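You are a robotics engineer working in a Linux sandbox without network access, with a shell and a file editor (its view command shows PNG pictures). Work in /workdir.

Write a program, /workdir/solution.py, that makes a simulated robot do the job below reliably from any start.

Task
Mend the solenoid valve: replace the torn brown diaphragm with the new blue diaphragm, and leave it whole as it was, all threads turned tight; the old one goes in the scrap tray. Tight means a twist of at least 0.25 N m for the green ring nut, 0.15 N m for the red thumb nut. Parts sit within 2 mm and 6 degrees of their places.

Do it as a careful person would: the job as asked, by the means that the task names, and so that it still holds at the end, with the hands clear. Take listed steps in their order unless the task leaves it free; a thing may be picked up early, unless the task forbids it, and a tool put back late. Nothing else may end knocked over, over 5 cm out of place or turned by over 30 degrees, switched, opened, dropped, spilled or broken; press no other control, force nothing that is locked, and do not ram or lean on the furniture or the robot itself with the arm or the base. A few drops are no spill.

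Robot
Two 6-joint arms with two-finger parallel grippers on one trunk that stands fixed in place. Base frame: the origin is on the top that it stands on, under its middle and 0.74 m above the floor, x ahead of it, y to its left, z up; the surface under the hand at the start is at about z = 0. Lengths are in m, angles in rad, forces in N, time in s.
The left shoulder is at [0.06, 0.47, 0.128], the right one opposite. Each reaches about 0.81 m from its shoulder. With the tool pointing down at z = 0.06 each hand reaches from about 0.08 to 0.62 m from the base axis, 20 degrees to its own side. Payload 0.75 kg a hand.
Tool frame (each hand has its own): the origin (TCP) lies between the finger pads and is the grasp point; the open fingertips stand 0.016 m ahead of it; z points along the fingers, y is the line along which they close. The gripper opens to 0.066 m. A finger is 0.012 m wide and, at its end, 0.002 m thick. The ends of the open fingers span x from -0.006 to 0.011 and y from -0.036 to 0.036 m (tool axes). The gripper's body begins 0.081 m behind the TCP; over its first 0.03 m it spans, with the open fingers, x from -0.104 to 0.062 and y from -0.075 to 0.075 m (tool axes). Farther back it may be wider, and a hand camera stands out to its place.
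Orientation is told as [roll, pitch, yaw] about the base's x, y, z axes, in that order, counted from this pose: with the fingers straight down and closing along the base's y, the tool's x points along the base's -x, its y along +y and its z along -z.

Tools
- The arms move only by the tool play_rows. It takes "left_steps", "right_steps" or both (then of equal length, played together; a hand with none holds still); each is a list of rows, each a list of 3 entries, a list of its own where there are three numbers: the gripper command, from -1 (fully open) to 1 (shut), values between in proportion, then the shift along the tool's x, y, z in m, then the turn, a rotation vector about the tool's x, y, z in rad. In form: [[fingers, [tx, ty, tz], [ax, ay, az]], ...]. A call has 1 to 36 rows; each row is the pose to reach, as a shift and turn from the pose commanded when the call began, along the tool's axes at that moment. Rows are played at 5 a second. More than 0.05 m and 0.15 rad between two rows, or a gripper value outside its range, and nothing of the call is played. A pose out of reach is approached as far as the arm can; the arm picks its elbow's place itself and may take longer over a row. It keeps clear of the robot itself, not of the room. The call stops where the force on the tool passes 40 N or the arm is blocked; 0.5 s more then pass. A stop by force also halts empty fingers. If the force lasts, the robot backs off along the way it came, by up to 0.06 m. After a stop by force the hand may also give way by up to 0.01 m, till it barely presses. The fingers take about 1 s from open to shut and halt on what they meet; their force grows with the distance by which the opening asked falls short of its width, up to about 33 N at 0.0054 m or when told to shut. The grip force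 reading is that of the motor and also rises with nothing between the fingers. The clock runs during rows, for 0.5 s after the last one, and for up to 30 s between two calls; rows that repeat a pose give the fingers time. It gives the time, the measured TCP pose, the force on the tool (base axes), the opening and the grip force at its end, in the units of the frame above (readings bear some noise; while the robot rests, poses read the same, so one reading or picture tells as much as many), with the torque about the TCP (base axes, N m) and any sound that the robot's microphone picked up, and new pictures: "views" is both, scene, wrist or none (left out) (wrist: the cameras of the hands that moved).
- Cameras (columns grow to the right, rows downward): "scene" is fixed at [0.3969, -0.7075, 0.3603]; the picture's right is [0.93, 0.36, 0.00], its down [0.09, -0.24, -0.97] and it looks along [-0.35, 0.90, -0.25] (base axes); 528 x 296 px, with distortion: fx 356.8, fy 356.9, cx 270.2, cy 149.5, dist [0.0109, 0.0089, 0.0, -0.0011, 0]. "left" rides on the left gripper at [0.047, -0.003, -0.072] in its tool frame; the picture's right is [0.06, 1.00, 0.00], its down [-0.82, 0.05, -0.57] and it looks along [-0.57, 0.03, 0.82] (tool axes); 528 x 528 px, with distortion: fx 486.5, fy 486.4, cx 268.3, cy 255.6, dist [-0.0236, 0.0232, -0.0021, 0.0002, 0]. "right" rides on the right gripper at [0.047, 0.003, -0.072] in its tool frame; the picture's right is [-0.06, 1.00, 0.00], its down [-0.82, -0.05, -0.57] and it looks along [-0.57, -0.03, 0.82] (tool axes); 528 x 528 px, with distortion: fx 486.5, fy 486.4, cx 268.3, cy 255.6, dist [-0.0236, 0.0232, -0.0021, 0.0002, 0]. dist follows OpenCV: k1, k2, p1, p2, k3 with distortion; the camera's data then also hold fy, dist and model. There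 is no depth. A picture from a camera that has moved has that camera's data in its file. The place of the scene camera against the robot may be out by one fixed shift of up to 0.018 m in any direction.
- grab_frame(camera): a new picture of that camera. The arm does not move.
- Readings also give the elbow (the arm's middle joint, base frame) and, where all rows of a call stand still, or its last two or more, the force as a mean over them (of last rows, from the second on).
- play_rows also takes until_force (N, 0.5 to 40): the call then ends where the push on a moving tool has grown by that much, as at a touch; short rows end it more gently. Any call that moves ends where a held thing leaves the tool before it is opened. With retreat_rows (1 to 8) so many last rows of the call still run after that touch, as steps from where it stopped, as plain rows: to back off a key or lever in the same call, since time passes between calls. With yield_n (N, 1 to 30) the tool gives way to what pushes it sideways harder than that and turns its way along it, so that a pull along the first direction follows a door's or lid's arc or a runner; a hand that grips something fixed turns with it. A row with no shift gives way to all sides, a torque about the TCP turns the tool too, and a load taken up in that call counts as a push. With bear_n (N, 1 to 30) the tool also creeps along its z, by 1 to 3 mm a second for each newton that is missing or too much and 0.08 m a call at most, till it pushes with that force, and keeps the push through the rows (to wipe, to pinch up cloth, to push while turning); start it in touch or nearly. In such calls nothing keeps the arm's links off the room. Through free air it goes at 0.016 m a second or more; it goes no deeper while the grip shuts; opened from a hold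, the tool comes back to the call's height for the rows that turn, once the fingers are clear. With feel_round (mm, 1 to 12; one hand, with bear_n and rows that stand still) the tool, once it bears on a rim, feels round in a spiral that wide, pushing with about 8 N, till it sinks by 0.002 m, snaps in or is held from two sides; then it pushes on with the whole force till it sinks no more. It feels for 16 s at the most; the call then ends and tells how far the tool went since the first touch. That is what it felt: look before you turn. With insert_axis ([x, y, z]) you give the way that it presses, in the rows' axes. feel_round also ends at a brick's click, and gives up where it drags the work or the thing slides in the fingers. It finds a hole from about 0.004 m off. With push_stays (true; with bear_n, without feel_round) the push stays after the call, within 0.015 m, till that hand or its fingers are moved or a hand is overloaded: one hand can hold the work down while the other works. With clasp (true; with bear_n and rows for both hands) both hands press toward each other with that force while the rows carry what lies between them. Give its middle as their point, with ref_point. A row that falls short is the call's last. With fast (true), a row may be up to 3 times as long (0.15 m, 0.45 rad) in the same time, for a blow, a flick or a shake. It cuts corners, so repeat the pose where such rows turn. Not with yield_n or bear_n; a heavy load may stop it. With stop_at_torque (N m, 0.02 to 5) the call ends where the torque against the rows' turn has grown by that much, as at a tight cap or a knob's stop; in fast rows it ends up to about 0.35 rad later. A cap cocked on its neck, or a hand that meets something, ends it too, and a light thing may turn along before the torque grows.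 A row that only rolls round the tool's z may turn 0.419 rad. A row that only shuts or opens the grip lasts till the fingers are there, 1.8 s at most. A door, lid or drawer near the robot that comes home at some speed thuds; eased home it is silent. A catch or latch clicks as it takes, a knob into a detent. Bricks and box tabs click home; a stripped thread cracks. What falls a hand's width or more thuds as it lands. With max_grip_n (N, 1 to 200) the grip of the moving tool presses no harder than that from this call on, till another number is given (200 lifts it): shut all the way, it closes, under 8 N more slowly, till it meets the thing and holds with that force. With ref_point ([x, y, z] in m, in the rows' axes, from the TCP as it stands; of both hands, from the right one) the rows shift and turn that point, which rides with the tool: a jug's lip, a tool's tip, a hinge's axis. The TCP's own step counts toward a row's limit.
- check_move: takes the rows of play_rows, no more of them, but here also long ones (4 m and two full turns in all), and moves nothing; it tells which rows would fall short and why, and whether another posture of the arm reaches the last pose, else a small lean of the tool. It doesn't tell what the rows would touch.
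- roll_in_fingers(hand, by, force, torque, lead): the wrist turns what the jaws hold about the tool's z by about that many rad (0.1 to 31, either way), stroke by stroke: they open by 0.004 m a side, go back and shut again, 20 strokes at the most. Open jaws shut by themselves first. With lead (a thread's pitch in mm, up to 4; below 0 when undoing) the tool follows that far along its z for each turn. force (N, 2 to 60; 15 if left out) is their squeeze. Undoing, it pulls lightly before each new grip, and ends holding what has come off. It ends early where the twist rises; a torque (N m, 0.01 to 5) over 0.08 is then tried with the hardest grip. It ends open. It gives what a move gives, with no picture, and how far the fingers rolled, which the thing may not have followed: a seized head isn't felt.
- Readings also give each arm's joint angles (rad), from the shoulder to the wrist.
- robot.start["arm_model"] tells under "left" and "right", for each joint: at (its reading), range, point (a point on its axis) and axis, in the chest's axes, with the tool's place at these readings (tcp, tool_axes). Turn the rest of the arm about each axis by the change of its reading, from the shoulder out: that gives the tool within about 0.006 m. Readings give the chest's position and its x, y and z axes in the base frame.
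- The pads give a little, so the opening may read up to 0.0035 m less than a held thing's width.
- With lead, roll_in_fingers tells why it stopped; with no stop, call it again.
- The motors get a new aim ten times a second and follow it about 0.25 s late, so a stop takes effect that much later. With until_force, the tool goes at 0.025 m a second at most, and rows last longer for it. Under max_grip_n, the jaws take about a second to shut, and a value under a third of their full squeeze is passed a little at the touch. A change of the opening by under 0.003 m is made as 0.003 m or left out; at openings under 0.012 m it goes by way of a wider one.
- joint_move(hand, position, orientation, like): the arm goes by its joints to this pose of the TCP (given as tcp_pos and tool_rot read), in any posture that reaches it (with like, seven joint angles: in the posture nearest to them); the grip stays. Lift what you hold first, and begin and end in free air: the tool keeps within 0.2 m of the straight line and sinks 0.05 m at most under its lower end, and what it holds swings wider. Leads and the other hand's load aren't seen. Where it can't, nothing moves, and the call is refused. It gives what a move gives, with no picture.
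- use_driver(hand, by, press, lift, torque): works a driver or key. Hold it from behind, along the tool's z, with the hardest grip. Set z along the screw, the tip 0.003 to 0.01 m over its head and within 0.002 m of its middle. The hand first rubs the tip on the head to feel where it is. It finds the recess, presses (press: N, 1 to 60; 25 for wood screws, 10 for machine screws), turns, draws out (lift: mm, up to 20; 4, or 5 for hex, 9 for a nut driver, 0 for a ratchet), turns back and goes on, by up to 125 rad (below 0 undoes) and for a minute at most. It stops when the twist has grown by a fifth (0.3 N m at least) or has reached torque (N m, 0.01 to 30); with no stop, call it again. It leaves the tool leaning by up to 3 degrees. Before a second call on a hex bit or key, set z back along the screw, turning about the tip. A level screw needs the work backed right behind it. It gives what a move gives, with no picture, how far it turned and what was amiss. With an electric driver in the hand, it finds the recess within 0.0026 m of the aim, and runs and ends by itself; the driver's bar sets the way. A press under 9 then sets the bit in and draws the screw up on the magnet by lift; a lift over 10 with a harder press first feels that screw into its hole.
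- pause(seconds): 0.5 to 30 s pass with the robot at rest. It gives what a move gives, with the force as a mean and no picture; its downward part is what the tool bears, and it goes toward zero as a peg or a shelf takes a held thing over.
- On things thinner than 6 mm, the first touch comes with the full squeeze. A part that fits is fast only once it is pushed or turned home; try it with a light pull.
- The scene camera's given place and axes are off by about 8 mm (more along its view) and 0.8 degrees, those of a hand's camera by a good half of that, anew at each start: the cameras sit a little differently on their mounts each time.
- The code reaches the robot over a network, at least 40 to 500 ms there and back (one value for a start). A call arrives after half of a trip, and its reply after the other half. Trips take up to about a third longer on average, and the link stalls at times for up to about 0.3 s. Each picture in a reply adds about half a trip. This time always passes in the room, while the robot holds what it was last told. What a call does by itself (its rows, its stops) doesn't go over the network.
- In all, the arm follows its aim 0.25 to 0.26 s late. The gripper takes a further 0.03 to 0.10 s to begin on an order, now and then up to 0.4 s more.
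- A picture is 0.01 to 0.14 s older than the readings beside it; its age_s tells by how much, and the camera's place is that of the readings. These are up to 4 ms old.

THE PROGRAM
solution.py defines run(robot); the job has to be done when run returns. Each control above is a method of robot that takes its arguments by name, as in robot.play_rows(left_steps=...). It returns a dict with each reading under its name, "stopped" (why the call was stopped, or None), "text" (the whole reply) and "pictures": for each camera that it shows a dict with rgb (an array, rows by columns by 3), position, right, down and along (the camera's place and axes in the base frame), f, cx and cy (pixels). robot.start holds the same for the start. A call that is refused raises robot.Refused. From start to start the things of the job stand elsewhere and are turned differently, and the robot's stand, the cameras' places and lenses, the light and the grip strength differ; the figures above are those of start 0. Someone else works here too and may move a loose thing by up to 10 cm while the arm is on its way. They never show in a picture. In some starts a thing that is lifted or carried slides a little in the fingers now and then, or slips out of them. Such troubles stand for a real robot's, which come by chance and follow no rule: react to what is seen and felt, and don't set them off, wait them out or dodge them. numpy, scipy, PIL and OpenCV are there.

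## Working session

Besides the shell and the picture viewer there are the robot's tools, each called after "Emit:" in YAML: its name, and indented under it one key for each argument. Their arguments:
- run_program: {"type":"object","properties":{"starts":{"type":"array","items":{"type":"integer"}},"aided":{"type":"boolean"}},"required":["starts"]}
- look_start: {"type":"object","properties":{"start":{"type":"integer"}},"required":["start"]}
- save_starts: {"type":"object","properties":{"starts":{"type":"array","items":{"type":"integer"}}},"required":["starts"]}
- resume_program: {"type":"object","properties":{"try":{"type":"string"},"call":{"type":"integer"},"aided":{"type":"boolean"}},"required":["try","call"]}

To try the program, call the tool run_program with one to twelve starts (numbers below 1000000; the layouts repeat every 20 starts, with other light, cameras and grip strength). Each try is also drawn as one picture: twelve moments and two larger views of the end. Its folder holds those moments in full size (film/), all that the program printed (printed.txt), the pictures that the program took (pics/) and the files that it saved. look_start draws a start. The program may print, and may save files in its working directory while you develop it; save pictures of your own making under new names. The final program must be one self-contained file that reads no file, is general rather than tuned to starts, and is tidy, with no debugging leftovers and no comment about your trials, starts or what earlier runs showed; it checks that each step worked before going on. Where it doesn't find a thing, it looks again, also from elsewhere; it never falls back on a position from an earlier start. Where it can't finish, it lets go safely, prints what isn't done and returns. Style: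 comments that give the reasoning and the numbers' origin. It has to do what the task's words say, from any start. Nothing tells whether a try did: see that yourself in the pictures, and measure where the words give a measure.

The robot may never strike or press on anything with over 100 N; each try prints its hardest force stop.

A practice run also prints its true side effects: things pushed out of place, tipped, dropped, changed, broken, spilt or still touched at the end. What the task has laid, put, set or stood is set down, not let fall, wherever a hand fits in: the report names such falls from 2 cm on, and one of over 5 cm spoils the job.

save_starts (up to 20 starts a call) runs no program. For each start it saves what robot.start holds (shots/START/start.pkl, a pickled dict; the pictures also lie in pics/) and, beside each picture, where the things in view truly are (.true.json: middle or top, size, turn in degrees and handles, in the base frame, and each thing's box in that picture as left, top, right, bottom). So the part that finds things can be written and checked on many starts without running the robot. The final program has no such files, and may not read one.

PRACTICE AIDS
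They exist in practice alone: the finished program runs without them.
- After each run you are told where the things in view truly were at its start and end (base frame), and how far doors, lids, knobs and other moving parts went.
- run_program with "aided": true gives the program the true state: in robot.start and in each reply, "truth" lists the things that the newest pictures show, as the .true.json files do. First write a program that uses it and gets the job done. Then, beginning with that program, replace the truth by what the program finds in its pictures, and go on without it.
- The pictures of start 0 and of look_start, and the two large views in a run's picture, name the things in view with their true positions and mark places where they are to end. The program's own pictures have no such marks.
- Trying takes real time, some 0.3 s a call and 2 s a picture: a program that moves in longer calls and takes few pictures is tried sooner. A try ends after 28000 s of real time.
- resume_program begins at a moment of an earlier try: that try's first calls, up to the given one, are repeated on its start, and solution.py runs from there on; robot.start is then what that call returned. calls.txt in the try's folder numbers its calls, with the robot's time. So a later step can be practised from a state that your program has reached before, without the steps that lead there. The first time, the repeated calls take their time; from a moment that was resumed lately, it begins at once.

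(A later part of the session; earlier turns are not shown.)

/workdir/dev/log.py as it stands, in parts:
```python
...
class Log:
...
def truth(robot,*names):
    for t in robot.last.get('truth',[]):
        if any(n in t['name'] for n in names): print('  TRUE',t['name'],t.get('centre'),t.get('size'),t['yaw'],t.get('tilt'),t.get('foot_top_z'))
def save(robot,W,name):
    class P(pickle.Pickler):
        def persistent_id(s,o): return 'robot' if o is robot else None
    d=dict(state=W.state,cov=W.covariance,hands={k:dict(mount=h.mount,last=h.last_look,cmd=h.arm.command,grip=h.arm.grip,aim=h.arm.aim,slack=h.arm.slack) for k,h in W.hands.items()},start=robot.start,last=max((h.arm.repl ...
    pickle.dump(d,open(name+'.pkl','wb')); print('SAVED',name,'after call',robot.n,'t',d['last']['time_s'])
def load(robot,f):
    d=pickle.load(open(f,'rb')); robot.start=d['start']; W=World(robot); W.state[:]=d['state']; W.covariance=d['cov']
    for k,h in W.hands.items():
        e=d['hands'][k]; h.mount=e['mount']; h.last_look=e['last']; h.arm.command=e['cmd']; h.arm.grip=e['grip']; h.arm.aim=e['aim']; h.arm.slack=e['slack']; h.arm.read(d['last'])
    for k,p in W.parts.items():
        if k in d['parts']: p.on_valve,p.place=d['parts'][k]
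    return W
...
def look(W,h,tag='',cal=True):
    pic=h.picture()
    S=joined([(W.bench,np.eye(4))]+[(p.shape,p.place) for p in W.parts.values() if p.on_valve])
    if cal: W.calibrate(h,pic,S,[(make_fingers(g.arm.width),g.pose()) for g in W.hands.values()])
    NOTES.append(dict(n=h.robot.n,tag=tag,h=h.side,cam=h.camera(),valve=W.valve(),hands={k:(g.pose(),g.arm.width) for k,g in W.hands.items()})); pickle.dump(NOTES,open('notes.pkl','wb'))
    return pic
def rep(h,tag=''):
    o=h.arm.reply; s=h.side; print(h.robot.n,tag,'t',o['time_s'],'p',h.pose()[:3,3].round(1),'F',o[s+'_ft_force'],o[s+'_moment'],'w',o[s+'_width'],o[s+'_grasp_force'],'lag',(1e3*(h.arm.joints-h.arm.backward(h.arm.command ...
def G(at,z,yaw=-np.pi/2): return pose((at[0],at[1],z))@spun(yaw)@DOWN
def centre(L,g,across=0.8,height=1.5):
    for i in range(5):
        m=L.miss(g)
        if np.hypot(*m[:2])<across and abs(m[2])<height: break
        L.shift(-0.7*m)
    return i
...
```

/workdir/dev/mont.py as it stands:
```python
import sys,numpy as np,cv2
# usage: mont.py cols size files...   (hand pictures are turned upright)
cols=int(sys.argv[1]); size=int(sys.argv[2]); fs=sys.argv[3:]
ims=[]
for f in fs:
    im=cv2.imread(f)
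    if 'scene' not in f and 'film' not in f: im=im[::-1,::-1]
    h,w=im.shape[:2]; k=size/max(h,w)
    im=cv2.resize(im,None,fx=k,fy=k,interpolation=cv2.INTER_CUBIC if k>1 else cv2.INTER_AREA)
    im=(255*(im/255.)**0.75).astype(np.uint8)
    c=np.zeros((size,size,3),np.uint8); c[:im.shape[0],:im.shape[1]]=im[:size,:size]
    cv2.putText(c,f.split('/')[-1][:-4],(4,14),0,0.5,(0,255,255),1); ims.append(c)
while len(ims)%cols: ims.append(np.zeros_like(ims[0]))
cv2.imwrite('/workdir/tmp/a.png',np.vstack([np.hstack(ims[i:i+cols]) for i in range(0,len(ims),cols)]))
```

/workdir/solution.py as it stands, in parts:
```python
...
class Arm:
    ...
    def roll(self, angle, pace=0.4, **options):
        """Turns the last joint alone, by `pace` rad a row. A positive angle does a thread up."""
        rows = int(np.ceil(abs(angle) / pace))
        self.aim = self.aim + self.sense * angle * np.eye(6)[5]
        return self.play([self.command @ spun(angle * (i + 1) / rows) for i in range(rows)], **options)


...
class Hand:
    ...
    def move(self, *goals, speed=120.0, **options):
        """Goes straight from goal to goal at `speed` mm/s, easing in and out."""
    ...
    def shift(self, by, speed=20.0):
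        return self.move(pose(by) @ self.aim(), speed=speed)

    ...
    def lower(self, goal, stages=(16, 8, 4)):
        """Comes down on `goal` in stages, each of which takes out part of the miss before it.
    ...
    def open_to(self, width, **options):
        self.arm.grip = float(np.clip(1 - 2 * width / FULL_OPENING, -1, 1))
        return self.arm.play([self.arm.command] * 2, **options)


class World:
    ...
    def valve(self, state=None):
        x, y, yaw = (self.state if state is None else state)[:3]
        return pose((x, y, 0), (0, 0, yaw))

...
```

Emit:
resume_program:
  try: "runs/025_start1"
  call: 412
  aided: true

```text
start 1: the program ran to its end; ended at 739 s after 96 calls; force stops 0; side effects: none; picture: runs/026_start1/film.png
truly, at the start (base frame, m): new blue diaphragm middle [0.289, 0.274, 0.013], turned 39.0 degrees; grey valve bonnet middle [0.25, 0.0, 0.097], turned -90.0 degrees; solenoid coil middle [0.25, -0.009, 0.11], turned -90.0 degrees; green ring nut middle [0.25, 0.0, 0.065], turned -90.0 degrees; red thumb nut middle [0.25, 0.0, 0.13], turned -90.0 degrees; scrap tray top [0.139, -0.252, 0.004], turned -56.0 degrees; leaflet middle [0.513, -0.024, 0.133], turned -110.0 degrees; scrap tray middle [0.139, -0.252, 0.018], turned -56.0 degrees
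truly, at the end (base frame, m): grey valve bonnet middle [0.251, 0.0, 0.097], turned -90.0 degrees; solenoid coil middle [0.251, -0.009, 0.11], turned -90.0 degrees; green ring nut middle [0.25, 0.0, 0.074], turned -40.0 degrees; red thumb nut middle [0.251, 0.0, 0.13], turned -90.0 degrees; torn brown diaphragm middle [0.341, 0.199, 0.013], turned -91.0 degrees; scrap tray top [0.139, -0.252, 0.004], turned -56.0 degrees; scrap tray middle [0.139, -0.252, 0.018], turned -56.0 degrees; leaflet middle [0.513, -0.024, 0.133], turned -110.0 degrees
3 218.9  35. ] F [-2.0, 2.8, -10.5] [-0.37, -0.15, 0.0] w 0.016 33.2 lag [-1. 28. 13.  3. -4. -6.]
  TRUE valve spring [0.212, 0.221, 0.029] [0.018, 0.017, 0.019] -90.0 1 [0.019, 0.038]
SAVED hspring after call 59 t 691.2
miss [-0.293 -0.89   0.021]
  TRUE valve spring [0.251, 0.0, 0.1] [0.018, 0.017, 0.019] -90.0 3 [0.09, 0.11]
 z 83 [-0.5 -0.1 -2.7] 6.7  TRUE valve spring [0.251, 0.001, 0.092] [0.018, 0.017, 0.019] -90.0 3 [0.082, 0.102]
 z 78 [-0.6 -0.3 -0.8] 6.7  TRUE valve spring [0.251, 0.001, 0.089] [0.018, 0.017, 0.019] -90.0 3 [0.079, 0.099]
 z 73 [-0.1  0.3 -0.5] 7.5  TRUE valve spring [0.251, 0.001, 0.085] [0.018, 0.017, 0.019] -90.0 3 [0.075, 0.095]
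 z 72.5 [-0.1  0.3 -0.5] 5.4  TRUE valve spring [0.251, 0.001, 0.084] [0.018, 0.017, 0.019] -90.0 3 [0.074, 0.094]
  TRUE valve spring [0.252, 0.0, 0.084] [0.018, 0.017, 0.019] -89.0 0 [0.074, 0.093]
 cal left 0.6 0.84 768 [ 0.2  0.1 -0.3] [-0.19 -0.12 -0.02]
80 fit 0.86 t 719.2 p [130.6 188.4  59. ] F [-0.1, -3.4, 6.9] [0.42, 0.08, 0.04] w 0.0608 0.1 lag [ 3. -4.  0. -2.  4.  8.]
in hand 0.67 [ -0.865   0.    -57.838   0.018  -0.002   0.001] [ -1.111   0.811 -57.977   0.012   0.001   0.   ]
83  t 722.4 p [130.6 189.5  75.1] F [-1.0, 1.8, -11.2] [-0.45, -0.07, 0.01] w 0.0305 32.7 lag [ 2. 29. 19. -1. -8.  1.]
  TRUE grey valve bonnet [0.134, 0.191, 0.053] [0.052, 0.052, 0.071] -90.0 1 [0.017, 0.088]
SAVED hhead after call 83 t 722.4
miss [0.298 0.438 1.019]
  TRUE grey valve bonnet [0.252, 0.0, 0.11] [0.052, 0.052, 0.071] -90.0 1 [0.073, 0.146]
 z 68 [-0.6  0.5 -0.8] 5.4  TRUE grey valve bonnet [0.251, 0.0, 0.103] [0.052, 0.052, 0.071] -90.0 1 [0.067, 0.139]
 z 63 [-0.8  0.5  1. ] 5.8  TRUE grey valve bonnet [0.251, 0.0, 0.099] [0.052, 0.052, 0.071] -90.0 1 [0.063, 0.136]
 z 60 [-0.6  0.7  1.8] 10.4  TRUE grey valve bonnet [0.251, 0.0, 0.097] [0.052, 0.052, 0.071] -90.0 1 [0.061, 0.133]
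  TRUE grey valve bonnet [0.251, 0.0, 0.097] [0.052, 0.052, 0.071] -90.0 0 [0.061, 0.132]
 cal left 0.8 0.80 578 [-0.   0.2  0.1] [ 0.39 -0.1   0.15]
  TRUE new blue diaphragm [0.251, 0.0, 0.071] [0.044, 0.044, 0.026] 43.0 0 [0.058, 0.084]
  TRUE white backing plate [0.251, 0.0, 0.068] [0.034, 0.032, 0.013] -92.0 0 [0.061, 0.074]
  TRUE valve spring [0.252, 0.0, 0.084] [0.018, 0.017, 0.019] -89.0 0 [0.074, 0.093]
  TRUE grey valve bonnet [0.251, 0.0, 0.097] [0.052, 0.052, 0.071] -90.0 0 [0.061, 0.132]
  TRUE green ring nut [0.25, 0.0, 0.074] [0.061, 0.061, 0.018] -40.0 0 [0.065, 0.083]
SAVED s8 after call 96 t 738.7
```

```bash
cd /workdir && head -32 runs/026_start1/printed.txt | cut -c1-170
```

```text
7 fit 1.00 t 624.2 p [286.4 273.5  22.6] F [1.7, -3.3, 7.0] [0.21, 0.36, 0.09] w 0.042 0.1 lag [ 0. -0.  2.  1. -1.  5.]
in hand 0.32 [ -0.253   0.    -20.718  -0.002   0.004   0.002] [  0.294  -0.328 -21.83    0.002   0.003   0.002]
10  t 627.7 p [285.9 275.1  41.3] F [-2.5, 0.0, -10.1] [-0.27, -0.31, 0.01] w 0.0087 32.6 lag [ -1.  23.  22.  -2. -11.  -5.]
  TRUE new blue diaphragm [0.288, 0.275, 0.033] [0.044, 0.044, 0.026] 39.0 0 [0.019, 0.046]
SAVED hnew after call 10 t 627.7
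miss [ 0.15   0.324 -0.92 ]
  TRUE new blue diaphragm [0.251, 0.001, 0.081] [0.044, 0.044, 0.026] 39.0 0 [0.068, 0.094]
 z 63 [ 0.2 -0.1 -2. ] 6.4  TRUE new blue diaphragm [0.251, 0.001, 0.075] [0.044, 0.044, 0.026] 39.0 0 [0.062, 0.088]
 z 58 [ 0.2 -0.5 -0.2] 6.0  TRUE new blue diaphragm [0.251, 0.0, 0.072] [0.044, 0.044, 0.026] 39.0 0 [0.059, 0.085]
 z 57 [ 0.2 -0.4 -0. ] 9.7  TRUE new blue diaphragm [0.251, 0.0, 0.071] [0.044, 0.044, 0.026] 39.0 0 [0.058, 0.084]
  TRUE new blue diaphragm [0.251, 0.0, 0.071] [0.044, 0.044, 0.026] 39.0 0 [0.058, 0.084]
 cal left 1.3 0.81 598 [ 0.2  0.4 -0. ] [-0.25  0.12 -0.08]
30 fit 0.98 t 654.9 p [229.7 167.7  19.5] F [0.7, -3.6, 6.5] [0.36, 0.22, 0.09] w 0.0498 0.1 lag [ 2. -3.  3. -2.  6.  6.]
in hand 0.82 [ -0.276   0.    -19.439   0.001   0.007   0.   ] [ -0.841   0.1   -17.424   0.002   0.016   0.   ]
33  t 658.4 p [231.7 167.7  37.1] F [-1.9, 1.5, -9.4] [-0.31, -0.26, -0.06] w 0.019 33.2 lag [-4. 32. 18.  1. -8. -5.]
  TRUE white backing plate [0.234, 0.168, 0.024] [0.034, 0.032, 0.013] -90.0 0 [0.018, 0.031]
SAVED hplate after call 33 t 658.4
miss [-0.936 -0.08   0.363]
  TRUE white backing plate [0.25, -0.001, 0.094] [0.034, 0.032, 0.013] -90.0 1 [0.087, 0.1]
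 z 83 [-1.1  0.6  0.6] 6.3  TRUE white backing plate [0.25, 0.0, 0.089] [0.034, 0.032, 0.013] -90.0 1 [0.082, 0.096]
 z 78 [-0.5  0.2 -0.1] 7.6  TRUE white backing plate [0.25, -0.001, 0.083] [0.034, 0.032, 0.013] -90.0 1 [0.076, 0.09]
 z 73 [-0.1 -0.7 -0.9] 7.5  TRUE white backing plate [0.251, -0.001, 0.077] [0.034, 0.032, 0.013] -90.0 0 [0.071, 0.084]
 z 68 [-0.2 -0.6 -1. ] 6.8  TRUE white backing plate [0.251, -0.002, 0.072] [0.034, 0.032, 0.013] -90.0 0 [0.066, 0.079]
 z 63 [ 0.1 -0.7  0.2] 5.7  TRUE white backing plate [0.251, -0.002, 0.069] [0.034, 0.032, 0.013] -90.0 0 [0.062, 0.075]
 z 60 [-0.1 -0.5  1.6] 14.8  TRUE white backing plate [0.251, -0.001, 0.067] [0.034, 0.032, 0.013] -90.0 0 [0.06, 0.074]
  TRUE white backing plate [0.251, 0.0, 0.067] [0.034, 0.032, 0.013] -91.0 0 [0.061, 0.074]
 cal left 0.4 0.83 784 [0.2 0.1 0.3] [-0.36  0.03 -0.05]
56 fit 0.85 t 688.1 p [209.9 219.   16.1] F [2.1, -2.8, 6.7] [0.4, 0.15, -0.04] w 0.047 0.1 lag [-3. -2.  2.  1. -3. -3.]
in hand 0.71 [ -1.347   0.    -18.15    0.002   0.003  -0.003] [ -0.612   0.486 -18.139   0.004  -0.042  -0.003]
59  t 691.2 p [209.3 218.9  35. ] F [-2.0, 2.8, -10.5] [-0.37, -0.15, 0.0] w 0.016 33.2 lag [-1. 28. 13.  3. -4. -6.]
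  TRUE valve spring [0.212, 0.221, 0.029] [0.018, 0.017, 0.019] -90.0 1 [0.019, 0.038]
SAVED hspring after call 59 t 691.2
```

```bash
cd /workdir && cat > dev/e16.py <<'EOF'
def run(robot):
    robot=Log(robot); W=load(robot,'/workdir/runs/026_start1/s8.pkl')
    L=W.hands['left']; R=W.hands['right']; A=L.arm
    v=W.valve()[:3,3]; y0=-np.pi/2+0.9; z=84
    L.open_to(66); L.move(G(v,170,y0)); L.lower(G(v,104,y0)); L.shift((0,0,z-104))
    for i in range(9):
        n=centre(L,G(v,z,y0)); L.open_to(0,max_grip_n=200); L.shift((0,0,-0.8)); st=A.roll(1.8,0.3,stop_at_torque=0.25); z-=0.8; rep(L); truth(robot,'ring','coil')
        if st: break
        L.open_to(66); A.roll(-1.8)
    look(W,R)
    save(robot,W,'s9')
EOF
cat src/*.py dev/log.py dev/e16.py > solution.py; tail -1 runs/026_start1/calls.txt;  python dev/mont.py 4 400 $(ls runs/026_start1/pics/*.png | tail -16)
```

```text
508 738.7 s grab_frame
```

Emit:
resume_program:
  try: "runs/026_start1"
  call: 508
  aided: true

```text
start 1: the program ran to its end; ended at 837 s after 77 calls; force stops 0; side effects: none; picture: runs/027_start1/film.png
truly, at the start (base frame, m): new blue diaphragm middle [0.289, 0.274, 0.013], turned 39.0 degrees; grey valve bonnet middle [0.25, 0.0, 0.097], turned -90.0 degrees; solenoid coil middle [0.25, -0.009, 0.11], turned -90.0 degrees; green ring nut middle [0.25, 0.0, 0.065], turned -90.0 degrees; red thumb nut middle [0.25, 0.0, 0.13], turned -90.0 degrees; scrap tray top [0.139, -0.252, 0.004], turned -56.0 degrees; leaflet middle [0.513, -0.024, 0.133], turned -110.0 degrees; scrap tray middle [0.139, -0.252, 0.018], turned -56.0 degrees
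truly, at the end (base frame, m): grey valve bonnet middle [0.251, 0.0, 0.097], turned -90.0 degrees; solenoid coil middle [0.251, -0.009, 0.11], turned -90.0 degrees; green ring nut middle [0.25, 0.0, 0.066], turned 121.0 degrees; red thumb nut middle [0.251, 0.0, 0.13], turned -90.0 degrees; torn brown diaphragm middle [0.341, 0.199, 0.013], turned -91.0 degrees; scrap tray top [0.139, -0.252, 0.004], turned -56.0 degrees; scrap tray middle [0.139, -0.252, 0.018], turned -56.0 degrees; leaflet middle [0.513, -0.024, 0.133], turned -110.0 degrees
51, -0.009, 0.11] [0.052, 0.031, 0.026] -90.0 0 [0.097, 0.124]
  TRUE green ring nut [0.25, 0.0, 0.071] [0.061, 0.061, 0.018] 10.0 0 [0.062, 0.081]
35  t 785.3 p [247.9  -1.1  81.7] F [-1.0, -0.4, 7.2] [-0.21, -0.22, 0.05] w 0.0599 33.2 lag [ 2.  0. 14.  0. -1. 14.]
  TRUE valve spring [0.252, 0.0, 0.084] [0.018, 0.017, 0.019] -89.0 0 [0.074, 0.093]
  TRUE solenoid coil [0.251, -0.009, 0.11] [0.052, 0.031, 0.026] -90.0 0 [0.097, 0.124]
  TRUE green ring nut [0.25, 0.0, 0.071] [0.061, 0.061, 0.018] -92.0 0 [0.062, 0.08]
45  t 797.3 p [248.8  -0.5  81.3] F [1.7, -4.4, -0.4] [0.15, 0.14, 0.04] w 0.0591 32.6 lag [-3. 24. 18.  1. -9. 10.]
  TRUE valve spring [0.252, 0.0, 0.084] [0.018, 0.017, 0.019] -89.0 0 [0.074, 0.093]
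  TRUE solenoid coil [0.251, -0.009, 0.11] [0.052, 0.031, 0.026] -90.0 0 [0.097, 0.124]
  TRUE green ring nut [0.25, 0.0, 0.07] [0.061, 0.061, 0.018] 164.0 0 [0.061, 0.079]
53  t 807.6 p [248.5  -0.5  78.8] F [4.3, -17.4, 3.6] [0.87, 0.35, 0.08] w 0.0599 33.0 lag [ 3. 29. 11.  3. -4. 16.]
  TRUE valve spring [0.252, 0.0, 0.084] [0.018, 0.017, 0.019] -89.0 0 [0.074, 0.093]
  TRUE solenoid coil [0.251, -0.009, 0.11] [0.052, 0.031, 0.026] -90.0 0 [0.097, 0.124]
  TRUE green ring nut [0.25, 0.0, 0.069] [0.061, 0.061, 0.018] 61.0 0 [0.06, 0.078]
60  t 816.1 p [248.6  -0.6  78.2] F [1.9, -3.5, -2.1] [-0.17, 0.12, 0.02] w 0.0588 33.5 lag [ -3.  28.  14.   0. -10.  12.]
  TRUE valve spring [0.252, 0.0, 0.084] [0.018, 0.017, 0.019] -89.0 0 [0.074, 0.093]
  TRUE solenoid coil [0.251, -0.009, 0.11] [0.052, 0.031, 0.026] -90.0 0 [0.097, 0.124]
  TRUE green ring nut [0.25, 0.0, 0.068] [0.061, 0.061, 0.018] -41.0 0 [0.059, 0.077]
67  t 825.2 p [248.6  -0.5  78.4] F [0.1, -5.1, 2.5] [0.17, 0.2, 0.07] w 0.0596 32.3 lag [ 3. 11. 10.  7. -4. 13.]
  TRUE valve spring [0.252, 0.0, 0.084] [0.018, 0.017, 0.019] -89.0 0 [0.074, 0.093]
  TRUE solenoid coil [0.251, -0.009, 0.11] [0.052, 0.031, 0.026] -90.0 0 [0.097, 0.124]
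  TRUE green ring nut [0.25, 0.0, 0.067] [0.061, 0.061, 0.018] -145.0 0 [0.058, 0.076]
74  t 834.2 p [248.9  -0.2  77.1] F [-1.5, 2.7, 5.0] [0.11, -0.13, 0.07] w 0.0591 32.5 lag [-1.  1. 11. -4.  3. 10.]
  TRUE valve spring [0.252, 0.0, 0.084] [0.018, 0.017, 0.019] -89.0 0 [0.074, 0.093]
  TRUE solenoid coil [0.251, -0.009, 0.11] [0.052, 0.031, 0.026] -90.0 0 [0.097, 0.124]
  TRUE green ring nut [0.25, 0.0, 0.066] [0.061, 0.061, 0.018] 122.0 0 [0.057, 0.075]
 cal right 0.4 0.81 462 [ 0.1 -0.2 -0. ] [-0.04 -0.02  0.03]
SAVED s9 after call 77 t 837.0
```

View /workdir/tmp/a.png

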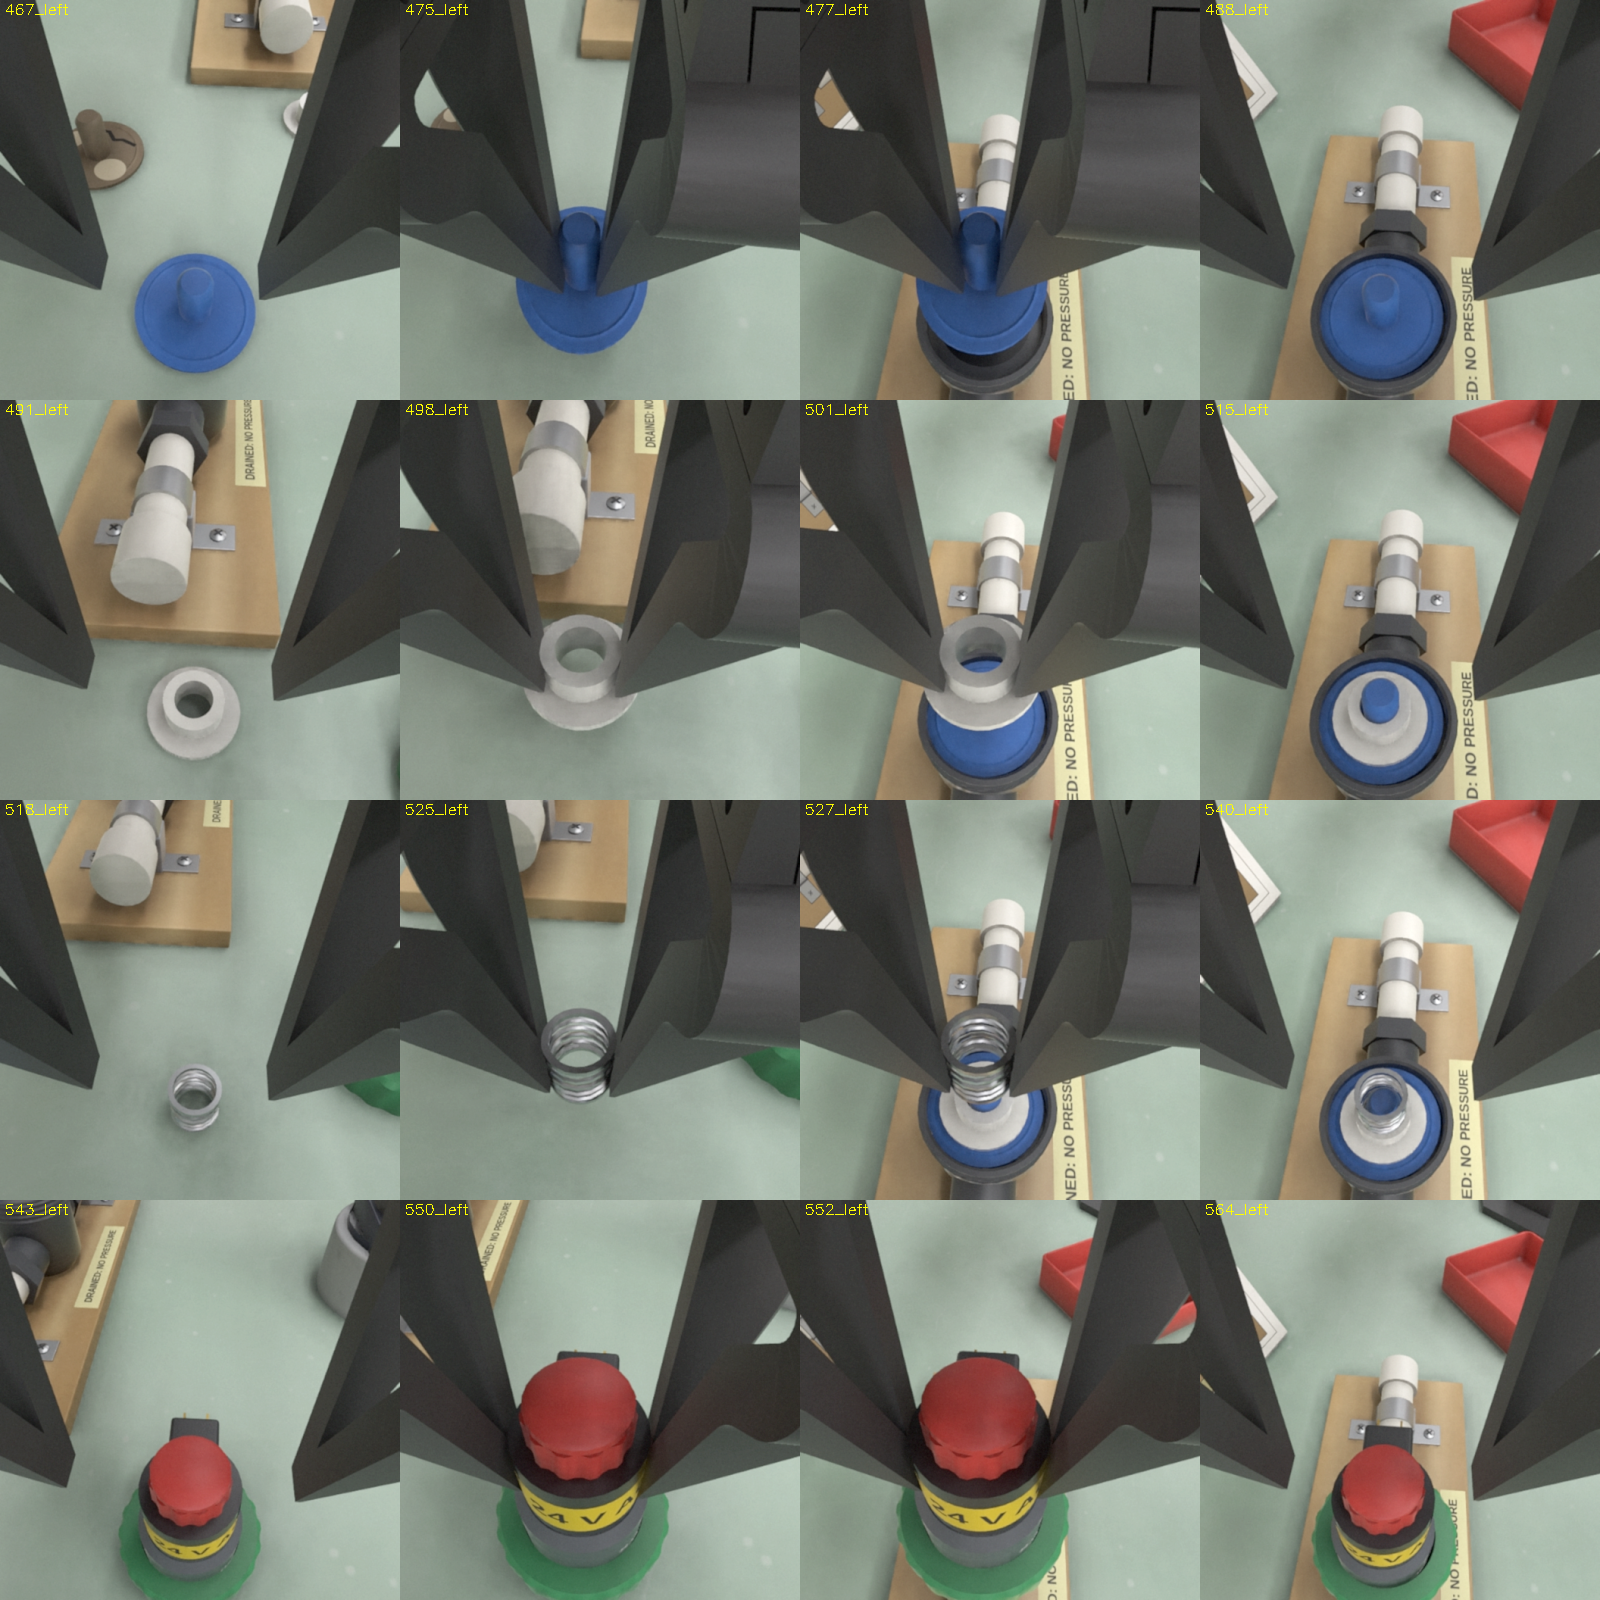

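```bash
cd /workdir && ls && wc -l src/*.py dev/*.py && cat src/a_geom.py src/b_shape.py
```

```text
dev
pics
runs
shots
solution.py
src
start0
tmp
   69 src/a_geom.py
  124 src/b_shape.py
  142 src/c_fit.py
   75 src/d_models.py
  116 src/e_arm.py
  126 src/f_world.py
   13 dev/an1.py
   33 dev/an2.py
   26 dev/an3.py
   83 dev/base.py
   51 dev/cal1.py
   13 dev/cal2.py
   30 dev/cal3.py
   57 dev/cal4.py
   23 dev/cal5.py
   24 dev/cal6.py
   13 dev/cal7.py
   27 dev/e1.py
   12 dev/e10.py
   17 dev/e11.py
   23 dev/e12.py
   16 dev/e13.py
   13 dev/e14.py
    8 dev/e15.py
   11 dev/e16.py
   13 dev/e2.py
   26 dev/e3.py
   22 dev/e4.py
   17 dev/e5.py
   12 dev/e6.py
   15 dev/e7.py
   20 dev/e8.py
   14 dev/e9.py
   74 dev/log.py
   14 dev/mont.py
   18 dev/plot.py
    4 dev/t.py
   60 dev/viz.py
 1454 total
import cv2
import numpy as np
from scipy.ndimage import gaussian_filter1d, maximum_filter1d
from scipy.spatial import ConvexHull
from scipy.spatial.transform import Rotation

# ----------------------------------------------------------------------------
# Poses. All lengths are in mm (metres appear only in calls to the robot), all
# angles in rad; a pose is a 4 x 4 matrix.
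# ----------------------------------------------------------------------------

DEG = np.pi / 180
UP = np.array([0.0, 0.0, 1.0])


def pose(at=(0, 0, 0), turn=(0, 0, 0)):
    """A pose from a position and a rotation vector (or matrix)."""
    out = np.eye(4)
    out[:3, :3] = turn if np.ndim(turn) == 2 else cv2.Rodrigues(np.array(turn, float))[0]
    out[:3, 3] = at
    return out


def raised(height):
    return pose((0, 0, height))


def spun(angle):
    return pose(turn=(0, 0, angle))


def inverse(T):
    return pose(-T[:3, :3].T @ T[:3, 3], T[:3, :3].T)


def apply(T, points):
    return np.asarray(points, float) @ T[:3, :3].T + T[:3, 3]


def rotvec(R):
    return Rotation.from_matrix(R[:3, :3]).as_rotvec()


def to_vector(T):
    return np.r_[T[:3, 3], rotvec(T)]


def from_vector(v):
    return pose(v[:3], v[3:])


def unit(v):
    return v / (np.linalg.norm(v, axis=-1, keepdims=True) + 1e-12)


def wrap(angle):
    return (angle + np.pi) % (2 * np.pi) - np.pi


def heading(T):
    """The direction of a pose's x axis, seen from above."""
    return np.arctan2(T[1, 0], T[0, 0])


def lean(T):
    """The angle between a pose's z axis and straight up."""
    return np.arccos(np.clip(T[2, 2], -1, 1))


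# ----------------------------------------------------------------------------
# Shapes: turned bodies and convex blocks, with a small ray caster. It tells
# which edges a camera can see, and which colours lie on their two sides.
# ----------------------------------------------------------------------------

# Typical RGB values of upward faces in the hand cameras. Only their ratios
# across an edge are used, so a camera's brightness and colour cast drop out.
COLOURS = dict(table=(125, 150, 130), wood=(160, 125, 85), rim=(105, 78, 48), paper=(190, 190, 135), white=(200, 198, 190),
               steel=(145, 145, 148), black=(42, 42, 44), grey=(80, 84, 90), green=(45, 115, 65),
               red=(175, 48, 42), yellow=(210, 175, 25), blue=(35, 68, 140), brown=(95, 72, 52),
               finger=(36, 37, 35), wire=(140, 140, 142))
STUFF = {name: i for i, name in enumerate(COLOURS)}
PALETTE = np.array(list(COLOURS.values()), float)


class Shape:
    """A rigid thing. Its edges are kept as points with tangents, `gap` mm apart."""

    def __init__(self, gap=1.2):
        self.gap = gap
        self.lathes, self.blocks = [], []
        self.points, self.tangents = np.zeros((0, 3)), np.zeros((0, 3))

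    def steps(self, length):
        n = int(length / self.gap + 1.37)
        return (np.arange(n) + 0.5) / n

    def edge(self, points, tangents):
        self.points = np.vstack([self.points, points])
        self.tangents = np.vstack([self.tangents, np.broadcast_to(tangents, points.shape)])

    def line(self, a, b):
        a, b = np.array(a, float), np.array(b, float)
        self.edge(a + self.steps(np.linalg.norm(b - a))[:, None] * (b - a), unit(b - a))
        return self

    def lathe(self, stuff, profile, frame=np.eye(4), arc=np.pi, edges=True):
        """Adds a profile of (radius, height) turned about z, by `arc` to either side of x."""
        profile = np.array(profile, float)
        self.lathes.append((STUFF[stuff], np.c_[profile[:-1], profile[1:]], frame, arc, edges))
        for r, z in profile[profile[:, 0] > 0] if edges else ():
            a = (2 * self.steps(2 * arc * r) - 1) * arc
            ring = np.c_[r * np.cos(a), r * np.sin(a), np.full(len(a), z)]
            self.edge(apply(frame, ring), np.c_[-np.sin(a), np.cos(a), 0 * a] @ frame[:3, :3].T)
        for a in (-arc, arc) if arc < np.pi else ():
            self.line(*apply(frame, [(r * np.cos(a), r * np.sin(a), z) for r, z in profile[[0, -1]]]))
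        return self

    def block(self, stuff, face, other_face, edges=True):
        """Adds the convex body between two polygons whose corners match."""
        planes = np.unique(ConvexHull(np.vstack([face, other_face])).equations.round(6), axis=0)
        self.blocks.append((STUFF[stuff], planes))
        for i in range(len(face)) if edges else ():
            self.line(face[i - 1], face[i]).line(other_face[i - 1], other_face[i]).line(face[i], other_face[i])
        return self

    def box(self, stuff, xs, ys, zs, edges=True):
        corners = [(xs[0], ys[0]), (xs[1], ys[0]), (xs[1], ys[1]), (xs[0], ys[1])]
        return self.block(stuff, *[[(x, y, z) for x, y in corners] for z in zs], edges)

    def outline(self, eye):
        """All edge points, with the lines where the sight from `eye` grazes a turned face."""
        points, tangents = [self.points], [self.tangents]
        for _, cones, frame, arc, edges in self.lathes:
            x, y, z = apply(inverse(frame), eye)
            for r0, z0, r1, z1 in cones[abs(cones[:, 3] - cones[:, 1]) > 0.9] if edges else ():
                cosine = (r0 + (r1 - r0) * (z - z0) / (z1 - z0)) / (np.hypot(x, y) + 1e-9)
                for sign in (-1, 1) if abs(cosine) < 1 else ():
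                    a = wrap(np.arctan2(y, x) + sign * np.arccos(cosine))
                    if abs(a) <= arc:
                        p, q = apply(frame, [(r * np.cos(a), r * np.sin(a), h) for r, h in ((r0, z0), (r1, z1))])
                        points.append(p + self.steps(np.linalg.norm(q - p))[:, None] * (q - p))
                        tangents.append(np.broadcast_to(unit(q - p), points[-1].shape))
        return np.vstack(points), np.vstack(tangents)

    def hits(self, eye, rays):
        """For each piece: its stuff, and for each ray the multiple of it that first meets the piece."""
        for stuff, planes in self.blocks:
            slope = rays @ planes[:, :3].T + 1e-12
            t = -(planes[:, :3] @ eye + planes[:, 3]) / slope
            enter, leave = np.where(slope < 0, t, -np.inf).max(1), np.where(slope > 0, t, np.inf).min(1)
            yield stuff, np.where((enter < leave) & (enter > 0), enter, np.inf)
        for stuff, cones, frame, arc, _ in self.lathes:
            o, d = apply(inverse(frame), eye), rays @ frame[:3, :3]
            flat, cross = d[:, 0] ** 2 + d[:, 1] ** 2, d[:, :2] @ o[:2]
            near = o[:2] @ o[:2] - cross ** 2 / (flat + 1e-12) < cones[:, [0, 2]].max() ** 2
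            d, flat, cross = d[near], flat[near, None], cross[near, None]
            r0, z0, r1, z1 = cones.T
            level = abs(z1 - z0) < 0.05
            taper = (r1 - r0) / np.where(level, 1, z1 - z0)
            radius, growth = r0 + taper * (o[2] - z0), taper * d[:, 2:]
            a, b, c = flat - growth ** 2, cross - radius * growth, o[:2] @ o[:2] - radius ** 2
            with np.errstate(all="ignore"):
                root = np.sqrt(b * b - a * c)
                t = np.where(level, (z0 - o[2]) / d[:, 2:], np.stack([(-b - root) / a, (-b + root) / a]))
                x, y, z = (o[i] + t * d[:, i:i + 1] for i in range(3))
                r = np.hypot(x, y)
                along = np.where(level, (r - r0) / (r1 - r0), (z - z0) / (z1 - z0))
                good = (t > 0) & (along >= 0) & (along <= 1) & (x >= r * np.cos(arc))
            first = np.full(len(rays), np.inf)
            first[near] = np.where(good, t, np.inf).min((0, 2))
            yield stuff, first


def cast(scene, rays):
    """Depth and stuff along camera rays; `scene` lists (shape, pose in the camera's frame)."""
    depth, seen = np.full(len(rays), np.inf), np.full(len(rays), STUFF["table"])
    for shape, T in scene:
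        for stuff, t in shape.hits(inverse(T)[:3, 3], rays @ T[:3, :3]):
            seen[t < depth] = stuff
            depth = np.minimum(depth, t)
    return depth, seen


def joined(pieces):
    """One shape from several (shape, pose)."""
    whole = Shape()
    for shape, T in pieces:
        whole.lathes += [(stuff, cones, T @ frame, arc, edges) for stuff, cones, frame, arc, edges in shape.lathes]
        whole.blocks += [(stuff, planes @ inverse(T)) for stuff, planes in shape.blocks]
        whole.edge(apply(T, shape.points), shape.tangents @ T[:3, :3].T)
    return whole
```

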